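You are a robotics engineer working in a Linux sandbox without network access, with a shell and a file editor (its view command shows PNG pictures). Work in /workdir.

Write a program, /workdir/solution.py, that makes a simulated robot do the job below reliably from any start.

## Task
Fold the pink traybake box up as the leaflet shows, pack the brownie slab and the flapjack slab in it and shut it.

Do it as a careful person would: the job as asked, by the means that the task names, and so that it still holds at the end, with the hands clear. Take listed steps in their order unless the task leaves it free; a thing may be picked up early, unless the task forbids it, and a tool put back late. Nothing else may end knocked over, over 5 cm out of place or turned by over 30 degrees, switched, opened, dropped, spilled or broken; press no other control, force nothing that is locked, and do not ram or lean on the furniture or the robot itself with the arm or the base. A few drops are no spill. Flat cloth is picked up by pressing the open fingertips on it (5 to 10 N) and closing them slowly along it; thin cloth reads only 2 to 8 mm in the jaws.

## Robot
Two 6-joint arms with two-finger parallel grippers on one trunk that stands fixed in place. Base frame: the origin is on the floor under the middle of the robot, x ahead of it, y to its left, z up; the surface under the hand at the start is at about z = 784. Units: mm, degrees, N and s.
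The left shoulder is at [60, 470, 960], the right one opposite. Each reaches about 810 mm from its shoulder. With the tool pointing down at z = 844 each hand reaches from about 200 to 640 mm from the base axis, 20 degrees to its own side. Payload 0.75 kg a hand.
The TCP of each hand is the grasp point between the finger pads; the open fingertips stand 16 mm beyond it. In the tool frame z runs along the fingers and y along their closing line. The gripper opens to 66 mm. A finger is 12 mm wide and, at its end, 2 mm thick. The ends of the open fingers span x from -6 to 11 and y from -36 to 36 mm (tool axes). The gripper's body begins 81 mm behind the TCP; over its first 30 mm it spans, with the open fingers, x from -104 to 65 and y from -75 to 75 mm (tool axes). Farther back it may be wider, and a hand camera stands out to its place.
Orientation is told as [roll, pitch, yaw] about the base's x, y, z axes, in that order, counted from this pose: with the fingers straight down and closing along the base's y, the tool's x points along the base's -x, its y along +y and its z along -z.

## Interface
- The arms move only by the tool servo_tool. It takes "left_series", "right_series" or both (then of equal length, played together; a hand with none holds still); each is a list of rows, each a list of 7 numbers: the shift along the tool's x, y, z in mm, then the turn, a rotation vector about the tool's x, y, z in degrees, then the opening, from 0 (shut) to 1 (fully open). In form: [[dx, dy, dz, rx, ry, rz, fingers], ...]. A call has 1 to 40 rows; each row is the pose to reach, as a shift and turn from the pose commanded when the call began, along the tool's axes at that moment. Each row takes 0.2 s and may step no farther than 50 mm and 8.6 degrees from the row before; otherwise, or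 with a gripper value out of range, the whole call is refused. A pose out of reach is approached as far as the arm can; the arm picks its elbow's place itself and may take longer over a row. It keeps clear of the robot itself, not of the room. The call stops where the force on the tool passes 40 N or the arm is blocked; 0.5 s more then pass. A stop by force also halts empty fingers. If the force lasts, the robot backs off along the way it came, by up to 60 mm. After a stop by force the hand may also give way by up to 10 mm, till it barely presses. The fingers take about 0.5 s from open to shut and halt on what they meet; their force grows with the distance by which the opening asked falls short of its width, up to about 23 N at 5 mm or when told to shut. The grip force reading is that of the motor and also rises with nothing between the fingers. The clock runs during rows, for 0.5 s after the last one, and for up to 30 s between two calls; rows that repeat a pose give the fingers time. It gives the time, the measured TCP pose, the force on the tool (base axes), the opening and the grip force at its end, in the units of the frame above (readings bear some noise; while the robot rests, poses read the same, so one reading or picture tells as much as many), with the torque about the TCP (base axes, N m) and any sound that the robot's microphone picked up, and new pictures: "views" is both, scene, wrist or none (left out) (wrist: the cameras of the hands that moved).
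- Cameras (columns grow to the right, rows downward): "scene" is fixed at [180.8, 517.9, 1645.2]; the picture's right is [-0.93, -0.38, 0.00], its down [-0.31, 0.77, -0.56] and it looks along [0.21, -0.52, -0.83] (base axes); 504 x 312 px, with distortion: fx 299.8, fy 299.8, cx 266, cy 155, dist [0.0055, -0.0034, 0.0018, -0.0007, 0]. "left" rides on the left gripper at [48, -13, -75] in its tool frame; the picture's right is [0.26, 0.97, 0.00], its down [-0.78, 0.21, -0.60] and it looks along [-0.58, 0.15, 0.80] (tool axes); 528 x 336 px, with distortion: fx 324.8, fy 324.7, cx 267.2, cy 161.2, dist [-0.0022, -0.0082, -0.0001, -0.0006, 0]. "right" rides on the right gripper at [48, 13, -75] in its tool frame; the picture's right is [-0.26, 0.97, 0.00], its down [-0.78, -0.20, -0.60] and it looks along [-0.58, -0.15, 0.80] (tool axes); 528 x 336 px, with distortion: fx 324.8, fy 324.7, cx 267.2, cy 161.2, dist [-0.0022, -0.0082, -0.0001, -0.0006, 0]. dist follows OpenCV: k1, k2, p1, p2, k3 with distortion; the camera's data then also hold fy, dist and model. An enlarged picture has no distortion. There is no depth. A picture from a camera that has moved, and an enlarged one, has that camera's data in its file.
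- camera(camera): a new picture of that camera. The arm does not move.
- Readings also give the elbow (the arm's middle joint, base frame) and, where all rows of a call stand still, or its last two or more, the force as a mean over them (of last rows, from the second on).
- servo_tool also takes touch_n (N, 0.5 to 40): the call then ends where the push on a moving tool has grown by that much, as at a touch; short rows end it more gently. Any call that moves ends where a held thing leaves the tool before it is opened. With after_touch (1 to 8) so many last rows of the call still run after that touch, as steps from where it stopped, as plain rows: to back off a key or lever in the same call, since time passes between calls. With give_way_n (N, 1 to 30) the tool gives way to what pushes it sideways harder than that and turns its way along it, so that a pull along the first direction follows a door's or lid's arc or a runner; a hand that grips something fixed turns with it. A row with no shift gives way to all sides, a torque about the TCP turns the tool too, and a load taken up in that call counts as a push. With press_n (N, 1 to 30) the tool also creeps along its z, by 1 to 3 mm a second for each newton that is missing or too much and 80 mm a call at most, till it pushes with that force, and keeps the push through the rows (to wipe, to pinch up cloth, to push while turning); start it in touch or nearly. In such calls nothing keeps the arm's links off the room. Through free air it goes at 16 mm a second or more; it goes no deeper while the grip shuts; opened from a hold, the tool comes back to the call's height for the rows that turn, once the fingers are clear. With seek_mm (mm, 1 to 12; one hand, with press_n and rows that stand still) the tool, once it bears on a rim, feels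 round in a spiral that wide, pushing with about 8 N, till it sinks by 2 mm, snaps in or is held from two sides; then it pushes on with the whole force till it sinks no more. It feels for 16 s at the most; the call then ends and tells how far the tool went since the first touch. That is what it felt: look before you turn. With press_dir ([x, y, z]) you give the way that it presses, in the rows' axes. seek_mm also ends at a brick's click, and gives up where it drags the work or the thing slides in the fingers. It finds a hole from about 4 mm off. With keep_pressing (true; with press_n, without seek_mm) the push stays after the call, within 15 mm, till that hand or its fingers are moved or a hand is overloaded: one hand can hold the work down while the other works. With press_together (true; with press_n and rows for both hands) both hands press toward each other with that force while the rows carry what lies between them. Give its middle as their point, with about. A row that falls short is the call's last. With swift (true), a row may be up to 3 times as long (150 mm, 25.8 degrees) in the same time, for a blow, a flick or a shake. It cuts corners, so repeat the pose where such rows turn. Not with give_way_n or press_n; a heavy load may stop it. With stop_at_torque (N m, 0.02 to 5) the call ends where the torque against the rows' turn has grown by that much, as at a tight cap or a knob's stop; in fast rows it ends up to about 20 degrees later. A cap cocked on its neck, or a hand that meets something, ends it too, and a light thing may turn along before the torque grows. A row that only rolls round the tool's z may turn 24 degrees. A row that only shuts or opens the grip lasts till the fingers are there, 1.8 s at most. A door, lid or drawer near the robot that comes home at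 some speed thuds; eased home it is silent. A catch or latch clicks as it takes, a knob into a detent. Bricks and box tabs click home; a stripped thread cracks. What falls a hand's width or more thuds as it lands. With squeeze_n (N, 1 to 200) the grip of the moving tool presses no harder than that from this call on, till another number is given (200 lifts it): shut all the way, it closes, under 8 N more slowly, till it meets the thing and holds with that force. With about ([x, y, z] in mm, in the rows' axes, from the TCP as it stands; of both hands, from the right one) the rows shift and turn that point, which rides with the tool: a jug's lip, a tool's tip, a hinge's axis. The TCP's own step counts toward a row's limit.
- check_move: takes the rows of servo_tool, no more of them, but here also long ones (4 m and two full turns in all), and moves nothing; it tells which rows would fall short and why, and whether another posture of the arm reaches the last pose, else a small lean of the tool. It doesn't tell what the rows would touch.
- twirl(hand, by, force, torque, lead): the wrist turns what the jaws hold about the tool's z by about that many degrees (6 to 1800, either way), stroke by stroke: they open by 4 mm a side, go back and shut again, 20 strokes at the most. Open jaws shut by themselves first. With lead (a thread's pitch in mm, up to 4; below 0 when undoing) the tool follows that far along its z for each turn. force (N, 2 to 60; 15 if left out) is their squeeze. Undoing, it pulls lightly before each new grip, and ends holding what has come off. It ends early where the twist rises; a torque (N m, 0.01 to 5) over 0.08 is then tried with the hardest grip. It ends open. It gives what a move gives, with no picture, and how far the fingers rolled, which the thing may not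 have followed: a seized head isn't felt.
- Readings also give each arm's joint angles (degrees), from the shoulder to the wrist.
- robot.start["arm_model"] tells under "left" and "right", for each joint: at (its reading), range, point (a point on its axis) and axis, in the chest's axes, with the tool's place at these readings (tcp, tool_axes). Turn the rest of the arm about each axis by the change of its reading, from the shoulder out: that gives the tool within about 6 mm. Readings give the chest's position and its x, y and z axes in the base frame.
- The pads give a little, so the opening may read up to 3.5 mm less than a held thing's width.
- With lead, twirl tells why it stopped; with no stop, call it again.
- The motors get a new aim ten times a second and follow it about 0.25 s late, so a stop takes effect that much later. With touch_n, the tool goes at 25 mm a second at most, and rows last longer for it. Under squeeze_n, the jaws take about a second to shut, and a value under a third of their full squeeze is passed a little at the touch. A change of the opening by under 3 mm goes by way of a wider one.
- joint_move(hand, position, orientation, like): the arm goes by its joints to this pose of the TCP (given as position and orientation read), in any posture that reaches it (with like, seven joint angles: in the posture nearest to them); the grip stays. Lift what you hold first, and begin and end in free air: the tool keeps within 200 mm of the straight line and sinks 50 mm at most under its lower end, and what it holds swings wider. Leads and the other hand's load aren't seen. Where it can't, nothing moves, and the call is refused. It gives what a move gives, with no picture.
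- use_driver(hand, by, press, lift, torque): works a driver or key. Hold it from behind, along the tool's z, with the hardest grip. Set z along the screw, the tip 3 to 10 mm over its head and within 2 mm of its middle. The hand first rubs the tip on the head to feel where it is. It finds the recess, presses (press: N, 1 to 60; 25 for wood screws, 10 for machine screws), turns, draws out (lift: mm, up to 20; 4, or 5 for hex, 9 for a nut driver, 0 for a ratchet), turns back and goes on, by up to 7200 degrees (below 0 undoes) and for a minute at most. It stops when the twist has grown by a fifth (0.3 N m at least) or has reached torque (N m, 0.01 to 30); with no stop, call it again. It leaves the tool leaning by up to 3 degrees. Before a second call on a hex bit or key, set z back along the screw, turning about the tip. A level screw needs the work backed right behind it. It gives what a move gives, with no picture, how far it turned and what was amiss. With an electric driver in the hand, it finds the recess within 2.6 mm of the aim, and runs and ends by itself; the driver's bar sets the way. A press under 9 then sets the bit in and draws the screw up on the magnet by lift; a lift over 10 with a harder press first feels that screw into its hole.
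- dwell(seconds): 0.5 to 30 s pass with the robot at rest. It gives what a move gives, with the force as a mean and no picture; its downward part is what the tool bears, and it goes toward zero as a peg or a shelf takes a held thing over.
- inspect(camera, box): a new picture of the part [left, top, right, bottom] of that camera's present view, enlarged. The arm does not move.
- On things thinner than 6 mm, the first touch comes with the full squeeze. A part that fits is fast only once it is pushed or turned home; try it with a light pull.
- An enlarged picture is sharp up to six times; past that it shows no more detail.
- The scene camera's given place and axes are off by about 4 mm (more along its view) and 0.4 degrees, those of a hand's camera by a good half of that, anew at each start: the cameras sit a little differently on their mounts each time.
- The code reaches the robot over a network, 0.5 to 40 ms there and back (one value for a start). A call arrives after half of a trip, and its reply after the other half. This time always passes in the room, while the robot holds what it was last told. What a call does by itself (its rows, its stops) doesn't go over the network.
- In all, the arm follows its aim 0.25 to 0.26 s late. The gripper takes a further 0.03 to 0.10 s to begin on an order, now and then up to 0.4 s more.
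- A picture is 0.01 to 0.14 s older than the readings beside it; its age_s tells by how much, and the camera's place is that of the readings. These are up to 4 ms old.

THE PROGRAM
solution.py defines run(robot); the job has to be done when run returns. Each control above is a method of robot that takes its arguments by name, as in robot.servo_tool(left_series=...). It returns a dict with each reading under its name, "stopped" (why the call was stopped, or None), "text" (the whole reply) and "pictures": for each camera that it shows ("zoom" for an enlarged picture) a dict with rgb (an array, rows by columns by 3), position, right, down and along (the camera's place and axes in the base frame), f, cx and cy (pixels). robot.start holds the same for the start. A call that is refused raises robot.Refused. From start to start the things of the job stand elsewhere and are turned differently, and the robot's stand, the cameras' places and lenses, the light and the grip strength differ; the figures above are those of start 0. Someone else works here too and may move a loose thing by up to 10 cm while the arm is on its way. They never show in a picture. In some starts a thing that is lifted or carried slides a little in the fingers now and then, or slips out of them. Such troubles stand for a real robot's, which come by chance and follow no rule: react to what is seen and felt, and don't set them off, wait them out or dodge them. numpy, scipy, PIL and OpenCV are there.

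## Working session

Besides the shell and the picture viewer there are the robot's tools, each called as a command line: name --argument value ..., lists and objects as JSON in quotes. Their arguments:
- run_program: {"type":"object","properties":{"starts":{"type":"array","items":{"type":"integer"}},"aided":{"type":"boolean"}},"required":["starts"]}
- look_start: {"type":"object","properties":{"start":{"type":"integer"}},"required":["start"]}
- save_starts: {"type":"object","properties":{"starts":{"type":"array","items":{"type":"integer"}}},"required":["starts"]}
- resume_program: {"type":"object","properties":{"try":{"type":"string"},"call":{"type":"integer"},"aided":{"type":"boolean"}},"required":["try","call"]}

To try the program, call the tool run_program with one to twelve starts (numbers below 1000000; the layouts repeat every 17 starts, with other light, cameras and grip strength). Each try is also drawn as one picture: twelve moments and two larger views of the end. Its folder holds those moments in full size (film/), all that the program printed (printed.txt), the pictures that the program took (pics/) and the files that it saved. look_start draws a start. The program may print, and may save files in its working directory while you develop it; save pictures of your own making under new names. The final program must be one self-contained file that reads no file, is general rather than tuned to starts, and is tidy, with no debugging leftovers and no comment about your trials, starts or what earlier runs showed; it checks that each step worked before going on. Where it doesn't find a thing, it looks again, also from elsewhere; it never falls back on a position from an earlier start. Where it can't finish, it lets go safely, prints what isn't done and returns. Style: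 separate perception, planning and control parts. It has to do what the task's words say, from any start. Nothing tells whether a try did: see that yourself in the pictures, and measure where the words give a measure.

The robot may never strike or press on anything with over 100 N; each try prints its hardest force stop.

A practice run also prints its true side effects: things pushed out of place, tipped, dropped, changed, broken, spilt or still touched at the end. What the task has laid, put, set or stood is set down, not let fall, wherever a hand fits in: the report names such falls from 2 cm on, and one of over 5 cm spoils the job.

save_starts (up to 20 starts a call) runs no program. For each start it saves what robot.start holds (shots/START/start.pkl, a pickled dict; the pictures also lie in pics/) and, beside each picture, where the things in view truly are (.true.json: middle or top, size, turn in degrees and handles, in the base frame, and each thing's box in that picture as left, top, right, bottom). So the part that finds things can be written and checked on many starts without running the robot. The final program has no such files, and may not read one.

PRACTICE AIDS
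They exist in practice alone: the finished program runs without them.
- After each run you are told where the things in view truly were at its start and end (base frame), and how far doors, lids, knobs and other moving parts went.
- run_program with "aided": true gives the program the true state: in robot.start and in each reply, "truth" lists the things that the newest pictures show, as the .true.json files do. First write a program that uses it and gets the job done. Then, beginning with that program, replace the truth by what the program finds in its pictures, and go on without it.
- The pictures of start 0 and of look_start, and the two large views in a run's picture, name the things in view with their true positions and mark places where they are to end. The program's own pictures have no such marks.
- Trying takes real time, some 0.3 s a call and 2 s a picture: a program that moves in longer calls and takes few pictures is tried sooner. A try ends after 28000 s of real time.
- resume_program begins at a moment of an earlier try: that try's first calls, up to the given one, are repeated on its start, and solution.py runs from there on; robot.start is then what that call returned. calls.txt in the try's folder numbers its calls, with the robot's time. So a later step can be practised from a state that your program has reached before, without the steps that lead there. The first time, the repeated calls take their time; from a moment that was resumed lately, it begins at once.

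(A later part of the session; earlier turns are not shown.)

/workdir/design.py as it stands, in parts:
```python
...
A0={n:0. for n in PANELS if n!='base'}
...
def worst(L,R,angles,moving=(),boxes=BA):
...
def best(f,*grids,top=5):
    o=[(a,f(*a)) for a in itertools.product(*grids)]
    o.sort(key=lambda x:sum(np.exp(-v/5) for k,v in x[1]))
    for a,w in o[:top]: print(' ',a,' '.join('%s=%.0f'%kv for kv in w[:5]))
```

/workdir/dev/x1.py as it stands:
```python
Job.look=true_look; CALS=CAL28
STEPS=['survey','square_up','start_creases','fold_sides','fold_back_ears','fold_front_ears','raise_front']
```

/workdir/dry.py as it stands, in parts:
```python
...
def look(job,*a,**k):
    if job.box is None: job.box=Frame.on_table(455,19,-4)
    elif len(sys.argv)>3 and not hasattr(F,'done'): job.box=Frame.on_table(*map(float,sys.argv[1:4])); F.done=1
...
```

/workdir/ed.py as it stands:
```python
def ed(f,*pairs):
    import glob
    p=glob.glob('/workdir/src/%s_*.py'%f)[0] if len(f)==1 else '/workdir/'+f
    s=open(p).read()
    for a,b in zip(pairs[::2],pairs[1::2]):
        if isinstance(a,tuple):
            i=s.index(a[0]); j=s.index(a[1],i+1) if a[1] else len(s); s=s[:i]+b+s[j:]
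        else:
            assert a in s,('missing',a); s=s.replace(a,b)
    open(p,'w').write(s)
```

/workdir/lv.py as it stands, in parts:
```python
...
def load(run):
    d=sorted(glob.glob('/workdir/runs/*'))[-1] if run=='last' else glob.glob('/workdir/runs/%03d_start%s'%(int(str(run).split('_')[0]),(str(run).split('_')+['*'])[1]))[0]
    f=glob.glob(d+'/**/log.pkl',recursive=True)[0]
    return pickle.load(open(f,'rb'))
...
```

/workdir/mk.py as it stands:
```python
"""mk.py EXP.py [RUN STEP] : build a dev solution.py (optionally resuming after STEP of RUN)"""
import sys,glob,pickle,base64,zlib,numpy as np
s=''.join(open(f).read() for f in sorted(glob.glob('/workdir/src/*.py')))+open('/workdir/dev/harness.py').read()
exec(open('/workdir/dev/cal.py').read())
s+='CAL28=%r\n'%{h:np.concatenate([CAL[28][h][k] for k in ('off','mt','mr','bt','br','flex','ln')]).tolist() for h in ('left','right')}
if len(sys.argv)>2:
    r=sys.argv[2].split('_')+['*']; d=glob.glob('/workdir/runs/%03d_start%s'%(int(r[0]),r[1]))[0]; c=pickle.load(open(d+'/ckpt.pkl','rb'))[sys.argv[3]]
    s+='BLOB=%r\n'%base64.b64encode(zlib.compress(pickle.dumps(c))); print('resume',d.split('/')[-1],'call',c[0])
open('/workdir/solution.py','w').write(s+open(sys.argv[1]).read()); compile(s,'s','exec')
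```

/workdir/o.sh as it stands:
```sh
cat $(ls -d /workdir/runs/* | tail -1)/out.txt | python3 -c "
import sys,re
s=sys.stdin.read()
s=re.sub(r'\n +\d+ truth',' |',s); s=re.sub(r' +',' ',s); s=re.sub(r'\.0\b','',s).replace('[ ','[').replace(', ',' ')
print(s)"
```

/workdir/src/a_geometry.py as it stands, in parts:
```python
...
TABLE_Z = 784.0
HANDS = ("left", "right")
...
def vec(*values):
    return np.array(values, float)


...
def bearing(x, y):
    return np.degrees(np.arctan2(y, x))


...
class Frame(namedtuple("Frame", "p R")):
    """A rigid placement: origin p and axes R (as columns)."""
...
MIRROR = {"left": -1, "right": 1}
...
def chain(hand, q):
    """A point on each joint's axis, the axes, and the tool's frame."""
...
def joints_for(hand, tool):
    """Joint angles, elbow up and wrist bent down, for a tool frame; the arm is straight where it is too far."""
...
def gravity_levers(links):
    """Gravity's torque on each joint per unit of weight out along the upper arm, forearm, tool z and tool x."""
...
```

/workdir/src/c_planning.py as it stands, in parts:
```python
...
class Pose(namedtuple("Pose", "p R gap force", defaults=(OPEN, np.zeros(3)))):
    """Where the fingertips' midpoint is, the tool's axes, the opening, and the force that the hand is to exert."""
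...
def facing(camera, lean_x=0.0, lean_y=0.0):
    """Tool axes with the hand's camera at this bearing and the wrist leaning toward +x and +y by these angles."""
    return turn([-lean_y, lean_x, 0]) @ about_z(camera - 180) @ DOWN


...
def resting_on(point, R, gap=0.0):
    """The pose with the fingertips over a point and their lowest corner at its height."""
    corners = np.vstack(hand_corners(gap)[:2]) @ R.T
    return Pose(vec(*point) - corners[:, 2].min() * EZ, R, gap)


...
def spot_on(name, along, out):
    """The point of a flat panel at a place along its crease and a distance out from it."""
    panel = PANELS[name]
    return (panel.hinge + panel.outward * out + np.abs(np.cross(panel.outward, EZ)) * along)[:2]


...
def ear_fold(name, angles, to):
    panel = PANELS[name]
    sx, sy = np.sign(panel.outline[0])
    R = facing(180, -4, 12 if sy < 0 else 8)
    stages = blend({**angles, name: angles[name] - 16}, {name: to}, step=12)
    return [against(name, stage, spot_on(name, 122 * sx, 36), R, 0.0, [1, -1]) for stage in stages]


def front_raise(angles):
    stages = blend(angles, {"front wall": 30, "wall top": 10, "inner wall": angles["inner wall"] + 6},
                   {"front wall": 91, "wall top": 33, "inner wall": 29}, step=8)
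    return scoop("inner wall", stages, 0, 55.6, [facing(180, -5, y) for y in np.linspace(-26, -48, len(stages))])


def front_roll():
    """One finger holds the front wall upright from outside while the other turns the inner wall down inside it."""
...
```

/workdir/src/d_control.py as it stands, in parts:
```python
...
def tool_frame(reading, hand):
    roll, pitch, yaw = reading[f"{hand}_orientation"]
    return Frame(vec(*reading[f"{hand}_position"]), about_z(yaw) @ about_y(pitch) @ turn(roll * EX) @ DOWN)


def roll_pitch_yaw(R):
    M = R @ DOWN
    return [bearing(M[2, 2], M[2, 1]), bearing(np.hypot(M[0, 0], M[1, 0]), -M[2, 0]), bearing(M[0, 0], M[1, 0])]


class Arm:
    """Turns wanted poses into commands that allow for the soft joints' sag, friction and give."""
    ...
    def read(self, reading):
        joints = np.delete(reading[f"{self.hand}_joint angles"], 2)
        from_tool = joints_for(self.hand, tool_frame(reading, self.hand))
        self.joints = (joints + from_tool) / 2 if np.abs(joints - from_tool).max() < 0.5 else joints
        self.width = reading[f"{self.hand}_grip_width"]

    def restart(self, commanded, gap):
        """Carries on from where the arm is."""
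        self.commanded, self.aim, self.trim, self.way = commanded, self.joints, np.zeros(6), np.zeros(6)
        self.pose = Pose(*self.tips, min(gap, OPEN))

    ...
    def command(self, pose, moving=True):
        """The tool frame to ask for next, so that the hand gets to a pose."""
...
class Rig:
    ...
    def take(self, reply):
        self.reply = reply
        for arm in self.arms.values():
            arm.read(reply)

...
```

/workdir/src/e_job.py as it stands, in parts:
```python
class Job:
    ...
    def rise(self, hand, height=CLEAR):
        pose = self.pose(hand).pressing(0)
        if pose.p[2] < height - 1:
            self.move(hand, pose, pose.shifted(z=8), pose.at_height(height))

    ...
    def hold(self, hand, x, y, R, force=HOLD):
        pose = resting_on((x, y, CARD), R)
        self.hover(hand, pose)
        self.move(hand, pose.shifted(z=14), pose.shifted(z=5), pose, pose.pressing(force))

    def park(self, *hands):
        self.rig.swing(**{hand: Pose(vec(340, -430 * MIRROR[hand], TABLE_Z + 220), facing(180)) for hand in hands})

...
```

```bash
cd /workdir && cat > /tmp/d1.py <<'EOF'
exec(open('/workdir/design.py').read())
A={**A0,'near side':81,'far side':81,'inner wall':11,'near back ear':85,'far back ear':85}
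E=ear_fold('near front ear',A,132)[::2]+ear_fold('far front ear',A,132)[::2]
best(lambda c,y,ly:worst(E,[resting_on((0,y,2.8),facing(c,-10,ly))],A,['near front ear','far front ear']),(-90,-30,0,-150,180),(-128,-138),(-35,-42))
A.update({'near front ear':75,'far front ear':75})
e,p=front_raise(A)
best(lambda c,y,ly,lx:worst([resting_on((0,y,2.8),facing(c,lx,ly))],e+p[::2],A,['front wall','wall top','inner wall']),(180,-90,-135),(10,22),(8,15,22),(0,10))
e=front_roll()
for x in e: print(x.p,x.gap)
A.update({'near front ear':90,'far front ear':90})
best(lambda c,x,y,ly,lx:worst([resting_on((x,y,2.8),facing(c,lx,ly))],e,A,['front wall','wall top','inner wall','near front ear','far front ear'],[(385,60,0),(395,90,0)]),(180,-90,-135),(0,20),(15,25,35),(8,15,22),(0,10))
EOF
python3 /tmp/d1.py
```

```text
  (180, -138, -35) hands=2 r:IW=2 r.palmz=12 l:FS=13 l.reach=17
  (0, -138, -35) hands=2 r:IW=2 r.q5=7 r.palmz=13 l:FS=13
  (180, -128, -42) r.palmz=-1 hands=3 r:IW=9 l:FS=13 r.q4=13
  (180, -128, -35) hands=-3 r:IW=11 r.palmz=12 l:FS=13 l.reach=17
  (180, -138, -42) r.palmz=-1 r:IW=2 hands=6 l:FS=13 r.q4=13
  (-135, 22, 22, 0) r.reach=-15 hands=13 l:NBE=18 l:FBE=32 r.q4=37
  (-135, 22, 8, 10) r.reach=-15 hands=8 l:FS=34 r.q4=37 l:FBE=42
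  (180, 10, 22, 0) r.reach=-15 hands=9 l:NBE=18 l:FBE=21 r.q4=37
  (180, 22, 15, 0) r.reach=-15 hands=9 l:NBE=18 l:FBE=18 r.q4=37
  (-90, 10, 15, 0) r.reach=-15 hands=7 l:NS=35 l:FS=35 r.q4=37
[  1.  -61.6  74.2] 48.60912336376834
[  1.1 -57.6  60.2] 57.398924575329744
[  0.9 -55.8  49.5] 56.19090423261642
[  0.7 -56.3  40.3] 49.92843940508377
[  0.4 -59.1  32.5] 40.62097828508111
[  0.2 -63.8  26.8] 29.02113353916055
[  0.1 -68.2  24. ] 19.53540641454197
[  0.  -72.4  22.5] 11.030996914373555
  (-135, 0, 35, 22, 0) hands=1 l:NBE=12 l:FBE=19 r.reach=21 r.q4=26
  (-135, 0, 35, 22, 10) hands=2 l:FBE=5 r.reach=21 r.q4=26 l:NBE=30
  (180, 20, 15, 22, 10) hands=-1 l:FBE=4 r.reach=21 r.q4=26 l.palmz=36
  (180, 20, 35, 8, 10) hands=-0 l:FBE=2 r.reach=21 r.q4=26 r.palmz=50
  (180, 20, 25, 15, 10) hands=-1 l:FBE=4 r.reach=21 r.q4=26 l.palmz=48
```

```bash
cd /workdir && python3 - <<'EOF'
from ed import ed
ed('c','stages, 45, 59.2','stages, 54, 59.2','facing(180, -4, 12 if sy < 0 else 8)','facing(180, -4, 16 if sy < 0 else 8)',
'stages, 0, 55.6, [facing(180, -5, y) for y in np.linspace(-26, -48, len(stages))]','stages, -12, 55.6, [facing(180, x, y) for x, y in np.linspace((-3, -26), (-14, -54), len(stages))]',
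'spot_on("inner wall", 0, 38)','spot_on("inner wall", -12, 38)')
ed('e','0, -128, facing(-90, -8, -42)','0, -130, facing(180, -10, -38)','"left", 0, 22, facing(-90, 0, 15)','"left", 8, 32, facing(225, 3, 20)',
'"right", 8, -50','"right", 12, -50','''        self.rise("right")
        self.hold("left", 8''','''        self.hold("left", 8''','''facing(225, 3, 20))
''','''facing(225, 3, 20))
        self.rise("right")
''')
EOF
python3 mk.py dev/x1.py && python3 dry.py | tail -22
```

```text
   sweep:660/settle:573 l.platform=14
   fold_sides:672/sweep:661 l.platform=10
   fold_sides:672/sweep:662 hands=8
   fold_sides:673 hands=8
   fold_sides:672/sweep:661 l.leaflet=-3 l:FBE=4
   fold_sides:673 l:FBE=4
== fold_back_ears call 0 t 156
== fold_front_ears call 0 t 196
   hover:602/rise:599 r.palmz=24
   fold_front_ears:693/hold:608 r.palmz=21 r:IW=4
   fold_front_ears:695/fold_ear:681 hands=6
   fold_front_ears:695/fold_ear:684 hands=6
   fold_ear:686/rise:599 hands=6
   hover:603/swing:565 hands=7
   fold_front_ears:695/fold_ear:681 l:FS=3 hands=7
   fold_front_ears:695/fold_ear:684 hands=14
   fold_ear:686/rise:599 hands=14
== raise_front call 0 t 242
   raise_front:699/rise:599 r.palmz=21 r:IW=4
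   raise_front:703/sweep:662 hands=7
   raise_front:704 hands=7
== end call 0 t 275
```

run_program --starts '[28]' --aided true

```text
start 28: the program ran to its end; ended at 61 s after 24 calls; force stops 0; side effects: none; picture: runs/021_start28/film.png
truly, at the start (base frame, mm): pink traybake box middle [455.0, 19.0, 785.0], turned -4.0 degrees; brownie slab middle [311.0, -239.0, 793.0], turned 87.0 degrees; pink traybake box inside top [455.0, 21.0, 787.0], turned -4.0 degrees; flapjack slab middle [487.0, -265.0, 793.0], turned -16.0 degrees; pink traybake box left side middle [344.0, 28.0, 785.0], turned to -0.0 degrees (shut 90.0, open 0.0); pink traybake box left back ear middle [352.0, 130.0, 785.0], turned to 0.0 degrees (shut 90.0, open 0.0); pink traybake box left front ear middle [336.0, -75.0, 785.0], turned to -0.0 degrees (shut 90.0, open 0.0); pink traybake box back wall middle [463.0, 125.0, 785.0], turned to -0.0 degrees (shut 90.0, open 0.0); pink traybake box front wall middle [447.0, -87.0, 785.0], turned to -0.0 degrees (shut 90.0, open 0.0); pink traybake box left lid wing middle [372.0, 237.0, 785.0], turned to 0.0 degrees (shut 90.0, open 0.0); pink traybake box wall top middle [444.0, -120.0, 785.0], turned to -0.0 degrees (shut 90.0, open 0.0); pink traybake box lid middle [471.0, 226.0, 785.0], turned to 0.0 degrees (shut 90.0, open 0.0); pink traybake box right side middle [566.0, 10.0, 785.0], turned to -0.0 degrees (shut 90.0, open 0.0); pink traybake box inner wall middle [442.0, -152.0, 785.0], turned to 0.0 degrees (shut 90.0, open 0.0); pink traybake box right back ear middle [574.0, 113.0, 785.0], turned to 0.0 degrees (shut 90.0, open 0.0); pink traybake box right front ear middle [558.0, -92.0, 785.0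], turned to -0.0 degrees (shut 90.0, open 0.0)
truly, at the end (base frame, mm): pink traybake box middle [438.0, 158.0, 785.0], turned -12.0 degrees; brownie slab middle [311.0, -239.0, 793.0], turned 87.0 degrees; pink traybake box inside top [438.0, 160.0, 787.0], turned -12.0 degrees; flapjack slab middle [487.0, -265.0, 793.0], turned -16.0 degrees; pink traybake box left side middle [329.0, 181.0, 790.0], turned to 9.0 degrees (shut 90.0, open 0.0); pink traybake box left back ear middle [351.0, 281.0, 790.0], turned to 0.4 degrees (shut 90.0, open 0.0); pink traybake box left front ear middle [308.0, 80.0, 790.0], turned to 0.5 degrees (shut 90.0, open 0.0); pink traybake box back wall middle [460.0, 262.0, 785.0], turned to 0.0 degrees (shut 90.0, open 0.0); pink traybake box front wall middle [416.0, 54.0, 785.0], turned to 0.3 degrees (shut 90.0, open 0.0); pink traybake box wall top middle [409.0, 22.0, 785.0], turned to 0.1 degrees (shut 90.0, open 0.0); pink traybake box left lid wing middle [384.0, 385.0, 785.0], turned to 0.8 degrees (shut 90.0, open 0.0); pink traybake box inner wall middle [402.0, -10.0, 786.0], turned to -0.0 degrees (shut 90.0, open 0.0); pink traybake box right side middle [546.0, 135.0, 785.0], turned to 0.0 degrees (shut 90.0, open 0.0); pink traybake box lid middle [481.0, 361.0, 785.0], turned to -0.0 degrees (shut 90.0, open 0.0); pink traybake box right back ear middle [568.0, 235.0, 785.0], turned to 0.0 degrees (shut 90.0, open 0.0); pink traybake box right front ear middle [525.0, 35.0, 785.0], turned to 0.1 degrees (shut 90.0, open 0.0)
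truly, parts that move: pink traybake box left side turns from 90 (shut) to 0 (open) degrees: -0 at the start, -0 to 10.2 on the way, 9 at the end; pink traybake box left back ear turns from 90 (shut) to 0 (open) degrees: 0 at the start, 0 to 0.4 on the way, 0.4 at the end; pink traybake box left front ear turns from 90 (shut) to 0 (open) degrees: -0 at the start, -0 to 0.5 on the way, 0.5 at the end; pink traybake box back wall turns from 90 (shut) to 0 (open) degrees: -0 at the start, -0 to 0.1 on the way, 0 at the end; pink traybake box front wall turns from 90 (shut) to 0 (open) degrees: -0 at the start, -0 to 0.3 on the way, 0.3 at the end; pink traybake box left lid wing turns from 90 (shut) to 0 (open) degrees: 0 at the start, 0 to 0.8 on the way, 0.8 at the end; pink traybake box wall top turns from 90 (shut) to 0 (open) degrees: -0 at the start, -0 to 0.2 on the way, 0.1 at the end; pink traybake box lid turns from 90 (shut) to 0 (open) degrees: 0 at the start, -0.1 to 0 on the way, -0 at the end
```

```bash
cd /workdir; sh o.sh | cut -c1-260
```

```text
== survey call 0 t 0
 2 look (455 19 -4.5) 
== square_up call 2 t 4
 3 l [0 171 118] err [0.1 0.6 7.9] F[-3 1 -1] w0
 4 l [-3 171 4] err [-3.2 1.2 0.1] F[-2 1 -1] w0
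 5 r [1 -111 118] err [0.8 3.7 8.1] F[-1 -2 -1] w0
 7 l [-88 327 5] err [-1.6 -3.1 1. ] F[-2 0 1] w0
 7 r [-59 42 5] err [4.5 -4.4 -0.4] F[1 0 1] w0
 8 l [1 168 114] err [1.4 -1.7 3.6] F[-1 -1 -1] w0
 9 r [3 -112 121] err [3.2 3.2 10.5] F[4 5 0] w0
 10 r [-54 -613 226] err [0.9 1.7 5.7] F[-1 0 -1] w66
 11 look (428.7 163.5 -12.2) 
== start_creases call 11 t 28
 14 l [-110 -1 75] err [1.5 -1. 5.3] F[0 -1 -1] w66
 15 l [-108 -3 18] err [3.2 -2.8 6.3] F[0 -1 -2] w66
 19 l [-106 0 14] err [0.9 0.3 -4.8] F[0 1 6] w40
 20 look (425.3 164.1 -12.3) NS=10
 23 look (437.8 158 -12) NS=9
EXC Trouble("the left hand can't reach that far") [('start_creases' 654) ('pinch' 639) ('hover' 603) ('swing' 565) ('noisy_move' 765) ('move' 517)]
 24 look (437.8 158 -12) 
```

```bash
cd /workdir && python3 - <<'EOF'
from ed import ed
ed('d','''    def settle(self''','''    def jump(self, hand, pose):
        """A joint move through free air, after which the commanded pose is known exactly."""
        arm = self.arms[hand]
        tool = arm.command(pose, moving=False)
        self.take(self.robot.joint_move(hand=hand, position=tool.p.tolist(), orientation=roll_pitch_yaw(tool.R),
                                        like=np.insert(joints_for(hand, tool), 2, 0).tolist()))
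        arm.restart(tool, arm.width)

    def settle(self''','return [bearing(M[2, 2], M[2, 1]), bearing(np.hypot(M[0, 0], M[1, 0]), -M[2, 0]), bearing(M[0, 0], M[1, 0])]',
'return bearing(vec(M[2, 2], np.hypot(M[0, 0], M[1, 0]), M[0, 0]), vec(M[2, 1], -M[2, 0], M[1, 0])).tolist()')
ed('c','''def finger_at(''','''def parked(hand):
    return Pose(vec(340, -430 * MIRROR[hand], TABLE_Z + 220), facing(180))


def finger_at(''')
ed('e','Pose(vec(340, -430 * MIRROR[hand], TABLE_Z + 220), facing(180)) for','parked(hand) for','''        self.park(*HANDS)
        self.look()
''','''        for hand in HANDS:
            self.rig.jump(hand, parked(hand))
        self.look()
''')
EOF
python3 mk.py dev/x1.py
```

```text
(no output)
```

run_program --starts '[28]' --aided true

```text
start 28: the program ran to its end; ended at 122 s after 47 calls; force stops 0; side effects: none; picture: runs/022_start28/film.png
truly, at the start (base frame, mm): pink traybake box middle [455.0, 19.0, 785.0], turned -4.0 degrees; brownie slab middle [311.0, -239.0, 793.0], turned 87.0 degrees; pink traybake box inside top [455.0, 21.0, 787.0], turned -4.0 degrees; flapjack slab middle [487.0, -265.0, 793.0], turned -16.0 degrees; pink traybake box left side middle [344.0, 28.0, 785.0], turned to -0.0 degrees (shut 90.0, open 0.0); pink traybake box left back ear middle [352.0, 130.0, 785.0], turned to 0.0 degrees (shut 90.0, open 0.0); pink traybake box left front ear middle [336.0, -75.0, 785.0], turned to -0.0 degrees (shut 90.0, open 0.0); pink traybake box back wall middle [463.0, 125.0, 785.0], turned to -0.0 degrees (shut 90.0, open 0.0); pink traybake box front wall middle [447.0, -87.0, 785.0], turned to -0.0 degrees (shut 90.0, open 0.0); pink traybake box left lid wing middle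 [372.0, 237.0, 785.0], turned to 0.0 degrees (shut 90.0, open 0.0); pink traybake box wall top middle [444.0, -120.0, 785.0], turned to -0.0 degrees (shut 90.0, open 0.0); pink traybake box lid middle [471.0, 226.0, 785.0], turned to 0.0 degrees (shut 90.0, open 0.0); pink traybake box right side middle [566.0, 10.0, 785.0], turned to -0.0 degrees (shut 90.0, open 0.0); pink traybake box inner wall middle [442.0, -152.0, 785.0], turned to 0.0 degrees (shut 90.0, open 0.0); pink traybake box right back ear middle [574.0, 113.0, 785.0], turned to 0.0 degrees (shut 90.0, open 0.0); pink traybake box right front ear middle [558.0, -92.0, 785.0], turned to -0.0 degrees (shut 90.0, open 0.0)
truly, at the end (base frame, mm): pink traybake box middle [412.0, 178.0, 785.0], turned 1.0 degrees; brownie slab middle [311.0, -239.0, 793.0], turned 87.0 degrees; pink traybake box inside top [412.0, 180.0, 787.0], turned 1.0 degrees; flapjack slab middle [487.0, -265.0, 793.0], turned -16.0 degrees; pink traybake box inner wall middle [416.0, 7.0, 789.0], turned to 7.9 degrees (shut 90.0, open 0.0); pink traybake box wall top middle [416.0, 39.0, 785.0], turned to -0.8 degrees (shut 90.0, open 0.0); pink traybake box front wall middle [415.0, 72.0, 785.0], turned to -0.2 degrees (shut 90.0, open 0.0); pink traybake box left front ear middle [304.0, 73.0, 790.0], turned to 0.1 degrees (shut 90.0, open 0.0); pink traybake box right front ear middle [525.0, 78.0, 792.0], turned to 0.1 degrees (shut 90.0, open 0.0); pink traybake box left side middle [302.0, 176.0, 790.0], turned to 9.5 degrees (shut 90.0, open 0.0); pink traybake box right side middle [523.0, 181.0, 792.0], turned to 13.6 degrees (shut 90.0, open 0.0); pink traybake box back wall middle [410.0, 284.0, 785.0], turned to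 0.1 degrees (shut 90.0, open 0.0); pink traybake box left back ear middle [299.0, 278.0, 790.0], turned to 0.1 degrees (shut 90.0, open 0.0); box leaflet middle [721.0, 53.0, 916.0], turned -90.0 degrees; pink traybake box right back ear middle [520.0, 283.0, 792.0], turned to 0.1 degrees (shut 90.0, open 0.0); pink traybake box lid middle [408.0, 385.0, 785.0], turned to -0.0 degrees (shut 90.0, open 0.0)
truly, parts that move: pink traybake box left side turns from 90 (shut) to 0 (open) degrees: -0 at the start, -0 to 10.3 on the way, 9.5 at the end; pink traybake box left back ear turns from 90 (shut) to 0 (open) degrees: 0 at the start, 0 to 0.1 on the way, 0.1 at the end; pink traybake box left front ear turns from 90 (shut) to 0 (open) degrees: -0 at the start, -0 to 0.2 on the way, 0.1 at the end; pink traybake box back wall turns from 90 (shut) to 0 (open) degrees: -0 at the start, -0 to 0.1 on the way, 0.1 at the end; pink traybake box front wall turns from 90 (shut) to 0 (open) degrees: -0 at the start, -0.2 to 0.3 on the way, -0.2 at the end; pink traybake box left lid wing turns from 90 (shut) to 0 (open) degrees: 0 at the start, 0 to 0.7 on the way, 0.7 at the end; pink traybake box wall top turns from 90 (shut) to 0 (open) degrees: -0 at the start, -0.8 to 10.8 on the way, -0.8 at the end; pink traybake box lid turns from 90 (shut) to 0 (open) degrees: 0 at the start, -0.1 to 0 on the way, -0 at the end
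```

```bash
cd /workdir; sh o.sh | cut -c1-260
```

```text
== survey call 0 t 0
 3 look (455 19 -4.5) 
== square_up call 3 t 4
 8 r [-43 30 5] err [21.1 -16. -0.8] F[3 -5 7] w0
 12 look (407.1 172.3 1) 
== start_creases call 12 t 28
 20 l [-104 1 14] err [2.6 0.5 -4.9] F[2 -1 7] w41
 21 look (404.9 172.3 0.6) NS=10
 23 l [-110 -1 74] err [1.3 -1.4 3. ] F[0 -1 0] w66
 24 look (415.9 169.5 1.1) NS=9
 25 l [113 1 76] err [2.2 1.2 6.2] F[-6 4 0] w66
 26 l [113 1 16] err [2. 1.2 4.3] F[-3 3 -1] w66
 31 look (414.5 169.9 2.1) FS=33
 34 look (413 170.1 2.2) FS=14
 37 l [-12 -172 75] err [0.2 -3.2 5.1] F[-5 9 -1] w66
 39 l [-12 -166 5] err [0. 2.1 -6.3] F[7 -11 -1] w66
 43 look (413.1 171.7 1.5) WT=11 IW=25
 45 l [-12 -169 66] err [-0.2 0. -5.4] F[7 -9 0] w66
 46 look (412.4 178.1 1.3) WT=-1 IW=8
== fold_sides call 46 t 122
EXC Trouble("the left hand can't reach that far") [('fold_sides' 680) ('hover' 614) ('rise' 611) ('move' 606) ('noisy_move' 778) ('move' 521)]
 47 look (412.4 178.1 1.3) 
```

```bash
cd /workdir
cat > /tmp/fr.py <<'EOF'
exec(open('/workdir/design.py').read()); sys.path.insert(0,'/workdir'); from lv import load
np.set_printoptions(precision=2)
for run in ('6_10','6_28','6_15'):
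  L=load(run)
  for h in HANDS:
    D=[];prev=None
    for e in L:
        if e['tag']!='cal' or h not in e['r']['pictures']: continue
        qc=joints_for(h,Frame(*e['cmd'][h][:2])); q=(np.delete(e['read'][h+'_joint angles'],2)+joints_for(h,tool_frame(e['read'],h)))/2
        if prev is not None: D.append((q-qc,qc-prev,gravity_levers(chain(h,q)),q))
        prev=qc
    E,S,Gv,Q=[np.array(x) for x in zip(*D)]; o=[]
    for j in range(6):
        g=(Gv[:,j]*Arm.SAG[j]).sum(1); m=np.abs(S[:,j])>3; s=np.sign(S[:,j])
        X=np.column_stack([g*0+1,g,-s,-s*np.abs(g)])[m]; c=np.linalg.lstsq(X,E[m,j],rcond=None)[0]; o.append('%s %.2f'%(c,np.std(X@c-E[m,j])))
    print(run,h[0],' | '.join(o))
print([(np.round((Gv[:,j]*Arm.SAG[j]).sum(1).min(),2),np.round((Gv[:,j]*Arm.SAG[j]).sum(1).max(),2)) for j in range(6)])
EOF
python3 /tmp/fr.py | sed 's/  */ /g; s/np.float64//g'
```

```text
6_10 l [-0.02 0. 0.1 0. ] 0.08 | [0.3 0.67 0.1 0.71] 0.12 | [-2.72 6.99 -1.73 4.73] 0.20 | [ 0.03 1.38 0.24 -0.43] 0.20 | [-0.02 0.57 0.15 2.47] 0.16 | [-0.04 1.12 0.3 -0.83] 0.23
6_10 r [-0.06 0. 0.14 0. ] 0.11 | [0.7 0.42 0.02 0.7 ] 0.11 | [-2.59 6.47 -0.67 2.1 ] 0.25 | [ 0.04 1.49 0.24 -0.62] 0.20 | [-0. 0.67 0.22 -0.95] 0.19 | [-0.04 1.37 0.27 -0.88] 0.25
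6_28 l [0.02 0. 0.11 0. ] 0.10 | [ 0.23 0.86 -0.05 0.83] 0.11 | [-2.05 5.22 -1.52 4.15] 0.19 | [ 0.03 1.18 0.2 -0.33] 0.15 | [-0.05 0.15 0.27 -0.38] 0.18 | [-0.08 0.48 0.36 -2.68] 0.16
6_28 r [-0. 0. 0.09 0. ] 0.11 | [0.13 0.88 0.6 0.19] 0.11 | [-0.71 2.37 0.03 0.71] 0.22 | [ 0.02 1.02 0.29 -0.19] 0.20 | [0.01 0.8 0.18 0.32] 0.17 | [ 0.05 0.13 0.25 -0.77] 0.30
6_15 l [-0.02 0. 0.17 0. ] 0.10 | [0.2 0.86 0.22 0.52] 0.18 | [-1.12 3.33 -0.25 1.31] 0.27 | [0.03 0.73 0.13 0.33] 0.20 | [ 0.02 1.4 0.09 -0.08] 0.22 | [-0.1 0.62 0.24 1.14] 0.20
6_15 r [0.03 0. 0.07 0. ] 0.07 | [ 0.32 0.86 -0.49 1.14] 0.20 | [ 1.05 -1.57 -1.84 4.77] 0.37 | [-0.14 0.78 0.24 -0.37] 0.34 | [ 0.15 0.28 -0.04 2.04] 0.19 | [0.03 1.76 0.19 2.87] 0.40
[((0.0), (0.0)), ((0.52), (1.48)), ((0.42), (0.53)), ((-0.38), (0.32)), ((-0.15), (0.23)), ((-0.1), (0.13))]
```

```bash
cd /workdir && ls && wc -l src/*.py dev/*.py
```

```text
__pycache__
design.py
dev
dry.py
ed.py
geo.py
lv.py
mk.py
mk.sh
mont.py
o.sh
pics
runs
shots
solution.py
src
st.py
start0
  294 src/a_geometry.py
  139 src/c_planning.py
  155 src/d_control.py
  130 src/e_job.py
   61 dev/arm.py
    1 dev/cal.py
   76 dev/ctl.py
   17 dev/e1.py
   17 dev/e2.py
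   22 dev/e3.py
   23 dev/e4.py
   19 dev/e5.py
   20 dev/e6.py
   20 dev/e7.py
   13 dev/e8.py
   89 dev/harness.py
   48 dev/kin.py
   15 dev/off.py
    1 dev/state.py
   60 dev/vis.py
   24 dev/x.py
    2 dev/x1.py
 1246 total
```

```bash
cd /workdir && cat src/a_geometry.py
```

```text
"""Fold the pink traybake box, pack the brownie and the flapjack in it and shut it.

The file has four parts: geometry (box, hand and arm models), perception (finding
things and calibrating the arms from pictures), planning (hand paths in the box's
frame) and control (running the paths, and the job with its checks).

Box frame: origin on the table under the middle of the base, Y toward the lid,
X toward the far side wall, Z up. Units are mm, degrees, N and s.
"""
from collections import namedtuple

import cv2
import numpy as np
from scipy import ndimage
from scipy.optimize import least_squares
from scipy.spatial import ConvexHull

# =============================================================================
# Geometry
# =============================================================================

TABLE_Z = 784.0
HANDS = ("left", "right")
EX, EY, EZ = np.eye(3)


def vec(*values):
    return np.array(values, float)


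def unit(v):
    return np.asarray(v, float) / np.linalg.norm(v)


def sin(degrees):
    return np.sin(np.radians(degrees))


def cos(degrees):
    return np.cos(np.radians(degrees))


def bearing(x, y):
    return np.degrees(np.arctan2(y, x))


def wrap(degrees, period=360.0):
    return (degrees + period / 2) % period - period / 2


def turn(rotation_vector):
    """Rotation matrix of a rotation vector in degrees."""
    return cv2.Rodrigues(np.radians(np.asarray(rotation_vector, float)))[0]


def turn_of(matrix):
    """Rotation vector, in degrees, of a rotation matrix."""
    axis = vec(matrix[2, 1] - matrix[1, 2], matrix[0, 2] - matrix[2, 0], matrix[1, 0] - matrix[0, 1]) / 2
    size = np.linalg.norm(axis)
    return axis * bearing((np.trace(matrix) - 1) / 2, size) / max(size, 1e-12)


def about_y(degrees):
    c, s = cos(degrees), sin(degrees)
    return np.array([[c, 0, s], [0, 1, 0], [-s, 0, c]])


def about_z(degrees):
    c, s = cos(degrees), sin(degrees)
    return np.array([[c, -s, 0], [s, c, 0], [0, 0, 1]])


class Frame(namedtuple("Frame", "p R")):
    """A rigid placement: origin p and axes R (as columns)."""

    @staticmethod
    def on_table(x, y, yaw):
        return Frame(vec(x, y, TABLE_Z), about_z(yaw))

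    @property
    def yaw(self):
        return bearing(self.R[0, 0], self.R[1, 0])

    def out(self, points):
        return np.asarray(points, float) @ self.R.T + self.p

    def into(self, points):
        return (np.asarray(points, float) - self.p) @ self.R

    def times(self, other):
        return Frame(self.out(other.p), self.R @ other.R)

    def inverse(self):
        return Frame(-self.p @ self.R, self.R.T)


# ---- the box ----------------------------------------------------------------

CARD = 2.8
Panel = namedtuple("Panel", "parent hinge outward outline")


def _panels():
    """The blank's panels as they lie flat, each after the panel that it hangs on."""
    def across(*half):
        return np.array(list(half) + [(-x, y) for x, y in half[::-1]], float)

    def strip(parent, y, *half):
        return Panel(parent, vec(0, y, CARD / 2), np.sign(y) * EY, across(*half))

    panels = {
        "base": Panel(None, None, None, across((81.5, -76.5), (81.5, 76.5))),
        "front wall": strip("base", -76.5, (83.1, -76.5), (83.1, -135.6)),
        "wall top": strip("front wall", -135.6, (78.7, -135.6), (78.7, -142.5)),
        "inner wall": strip("wall top", -142.5, (78.7, -142.5), (75.6, -198.1), (62, -198.1), (60, -201.1),
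                            (29, -201.1), (27, -198.1)),
        "back wall": strip("base", 76.5, (81.4, 76.5), (81.4, 135.6)),
        "lid": strip("back wall", 135.6, (77.7, 135.6), (77.7, 278.7)),
        "flap": strip("lid", 278.7, (72.2, 278.7), (60.5, 328.3)),
    }
    ear = np.array([(84.5, 73.2), (138.8, 73.2), (138.8, 112.3), (129, 132.3), (84.5, 132.3)])
    wall = np.array([(81.5, -73.4), (140.7, -73.4), (140.7, 73.4), (81.5, 73.4)])
    wing = np.array([(77.7, 141.9), (91.5, 146.7), (104.7, 157.6), (117.3, 174.7), (128.3, 197.8),
                     (128.3, 251), (77.7, 270.7)])
    for side, sx in (("near", -1), ("far", 1)):
        panels[f"{side} side"] = Panel("base", vec(81.5 * sx, 0, CARD / 2), sx * EX, wall * (sx, 1))
        panels[f"{side} wing"] = Panel("lid", vec(77 * sx, 0, CARD / 2), sx * EX, wing * (sx, 1))
        for end, sy in (("front", -1), ("back", 1)):
            panels[f"{side} {end} ear"] = Panel(f"{side} side", vec(0, 73.2 * sy, CARD / 2), sy * EY, ear * (sx, sy))
    return panels


PANELS = _panels()


def panel_frames(angles):
    """For each panel, the frame that takes its points from the flat blank to the folded box."""
    frames = {"base": Frame(np.zeros(3), np.eye(3))}
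    for name, panel in PANELS.items():
        if panel.parent:
            R = turn(np.cross(panel.outward, EZ) * angles.get(name, 0.0))
            frames[name] = frames[panel.parent].times(Frame(panel.hinge - R @ panel.hinge, R))
    return frames


def lifted(points, z):
    return np.column_stack([points, np.full(len(points), z)])


def rim_points(outline, step):
    """Points about `step` apart round a polygon."""
    return np.vstack([np.linspace(a, b, int(np.linalg.norm(b - a) / step) + 1, endpoint=False)
                      for a, b in zip(outline, np.roll(outline, -1, 0))])


def rest_angle(held_at):
    """Where a crease springs back to after it has been held at an angle for some seconds."""
    return 0.64 * max(0.0, held_at - 12)


# ---- the hand ---------------------------------------------------------------

OPEN = 66.0
TIP = vec(2.5, 0, 16)  # the point midway between the fingertips, in the tool frame
DOWN = np.diag([-1.0, 1.0, -1.0])


class Solid:
    """A convex body."""

    def __init__(self, points):
        self.points = np.array(points, float)
        self.planes = np.unique(ConvexHull(self.points).equations.round(6), axis=0)

    @staticmethod
    def of_slices(*slices):
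        """From rectangles (z, x from, x to, y from, y to)."""
        return Solid([(x, y, z) for z, x0, x1, y0, y1 in slices for x in (x0, x1) for y in (y0, y1)])

    def distance(self, points):
        """A lower bound of each point's distance; negative inside."""
        return (points @ self.planes[:, :3].T + self.planes[:, 3]).max(-1)


# In tool axes, from TIP; the finger is the one on the +y side, with the jaws shut.
FINGER = Solid.of_slices((0, -5.2, 5.2, 0, 2.3), (-58, -23, 26, 5, 27), (-72, -27, 28, 6, 30), (-90, -19, 19, 6, 30))
PALM = (
    Solid.of_slices((-86, -19, 23, -76, 76), (-112, -19, 23, -76, 76)),  # rail
    Solid.of_slices((-100, -30, 32, -22, 22), (-225, -30, 30, -28, 28)),  # motor and wrist
    Solid.of_slices((-115, -108, -30, -23, 23), (-155, -108, -30, -23, 23)),  # bracket
    Solid.of_slices((-88, 30, 66, -28, 28), (-116, 30, 66, -28, 28)),  # camera
)


def finger_distance(points, gap, side):
    """Distance from one finger (side +1 or -1) of points given in the hand's frame."""
    return FINGER.distance(points * (1, side, 1) - gap / 2 * EY)


def hand_distance(points, gap):
    return np.min([finger_distance(points, gap, side) for side in (1, -1)] + [s.distance(points) for s in PALM], 0)


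def hand_corners(gap):
    """The corners of each of the hand's solids."""
    return [(FINGER.points + gap / 2 * EY) * (1, side, 1) for side in (1, -1)] + [s.points for s in PALM]


# ---- the arms ---------------------------------------------------------------

SHOULDER = {"left": vec(60, 470, 960), "right": vec(60, -470, 960)}
MIRROR = {"left": -1, "right": 1}
UPPER_ARM, FOREARM, WRIST_TO_TCP = vec(59.55, 0, 300), 300.0, 199.7
JOINT_RANGE = np.array([[-175, 175], [-104, 70], [24, 178], [-172, 172], [-103, 124], [-172, 172.0]])
Chain = namedtuple("Chain", "points axes tool")


def chain(hand, q):
    """A point on each joint's axis, the axes, and the tool's frame."""
    s, shoulder = MIRROR[hand], SHOULDER[hand]
    R0 = about_z(s * q[0])
    R1 = R0 @ about_y(q[1])
    R2 = R1 @ about_y(q[2])
    R3 = R2 @ about_z(s * q[3])
    R = R3 @ about_y(q[4]) @ about_z(s * q[5])
    elbow = shoulder + R1 @ UPPER_ARM
    wrist = elbow + FOREARM * R2[:, 2]
    return Chain(np.array([shoulder, shoulder, elbow, wrist, wrist, wrist]),
                 np.array([s * EZ, R0[:, 1], R0[:, 1], s * R2[:, 2], R3[:, 1], s * R[:, 2]]),
                 Frame(wrist + WRIST_TO_TCP * R[:, 2], R))


def joints_for(hand, tool):
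    """Joint angles, elbow up and wrist bent down, for a tool frame; the arm is straight where it is too far."""
    s = MIRROR[hand]
    w = tool.p - WRIST_TO_TCP * tool.R[:, 2] - SHOULDER[hand]
    upper, crank = np.linalg.norm(UPPER_ARM), bearing(UPPER_ARM[2], UPPER_ARM[0])
    bend = np.degrees(np.arccos(np.clip((w @ w - upper ** 2 - FOREARM ** 2) / (2 * upper * FOREARM), -1, 1)))
    swing = bearing(w[0], w[1])
    lift = bearing(w[2], np.hypot(w[0], w[1])) - bearing(upper + FOREARM * cos(bend), FOREARM * sin(bend))
    M = (about_z(swing) @ about_y(lift + bend)).T @ tool.R
    return vec(s * swing, lift - crank, bend + crank, s * bearing(M[0, 2], M[1, 2]),
               bearing(M[2, 2], np.hypot(M[0, 2], M[1, 2])), s * bearing(-M[2, 0], M[2, 1]))


def gravity_levers(links):
    """Gravity's torque on each joint per unit of weight out along the upper arm, forearm, tool z and tool x."""
    points, axes, tool = links
    arms = np.array([(points[2] - points[1]) / FOREARM, (points[3] - points[2]) / FOREARM, tool.R[:, 2], tool.R[:, 0]])
    levers = np.outer(axes[:, 1], arms[:, 0]) - np.outer(axes[:, 0], arms[:, 1])
    levers[2:, 0] = levers[3:, 1] = 0
    return levers


class ArmModel:
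    """Tells from the joint readings where the fingertips and the hand's camera truly are."""

    # Unknowns: joint offsets, camera shift and tilt, stand shift and tilt, flex under weight, link lengths.
    OFFSET, CAMERA_SHIFT, CAMERA_TILT = slice(0, 6), slice(6, 9), slice(9, 12)
    STAND_SHIFT, STAND_TILT, FLEX, LENGTH = slice(12, 15), slice(15, 17), slice(17, 21), slice(21, 23)
    USUAL = np.r_[np.zeros(17), 0, 0.3, 0, 0, -1.5, -0.7]
    SPREAD = np.r_[[1.5] * 3, [3] * 3, [2.3] * 3, [0.25] * 3, 4, 4, 2, 0.7, 0.7, 0.7, 0.7, 0.4, 0.4, 2, 2]

    def __init__(self, hand, errors=USUAL):
        self.hand, self.errors = hand, np.array(errors)
        s = MIRROR[hand]
        right, along = unit([-0.2559 * s, 0.9667, 0]), unit([-0.5767, -0.15266 * s, 0.8025])
        mount = Frame(vec(47.7, 12.65 * s, -74.8), np.column_stack([right, np.cross(along, right), along]))
        self.mount = Frame(errors[self.CAMERA_SHIFT] - TIP, turn(errors[self.CAMERA_TILT])).times(mount)
        tilt = turn([*errors[self.STAND_TILT], 0])
        self.stand = Frame(SHOULDER[hand] - tilt @ SHOULDER[hand] + errors[self.STAND_SHIFT], tilt)

    def tips(self, q):
        levers = gravity_levers(chain(self.hand, q))
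        load = np.r_[levers[1:3] @ (1, 0.5, 0.15, 0), levers[3:5, 2]]
        points, _, tool = chain(self.hand, q + self.errors[self.OFFSET] + np.r_[0, self.errors[self.FLEX] * load, 0])
        longer = self.errors[self.LENGTH] @ (points[2:4] - points[1:3]) / FOREARM
        return self.stand.times(Frame(tool.out(TIP) + longer, tool.R))

    def camera(self, q):
        return self.tips(q).times(self.mount)

    def readings_for(self, tips):
        """The joint readings at which the fingertips are truly at this frame."""
        aim = Frame(tips.p - tips.R @ TIP - 15 * unit(tips.p - SHOULDER[self.hand]), tips.R)
        for _ in range(4):
            got = self.tips(joints_for(self.hand, aim))
            aim = Frame(aim.p + tips.p - got.p, tips.R @ got.R.T @ aim.R)
        return joints_for(self.hand, aim)


def reachable(model, tips):
    q = model.readings_for(tips)
    return bool(np.all(q > JOINT_RANGE[:, 0]) and np.all(q < JOINT_RANGE[:, 1]))
```

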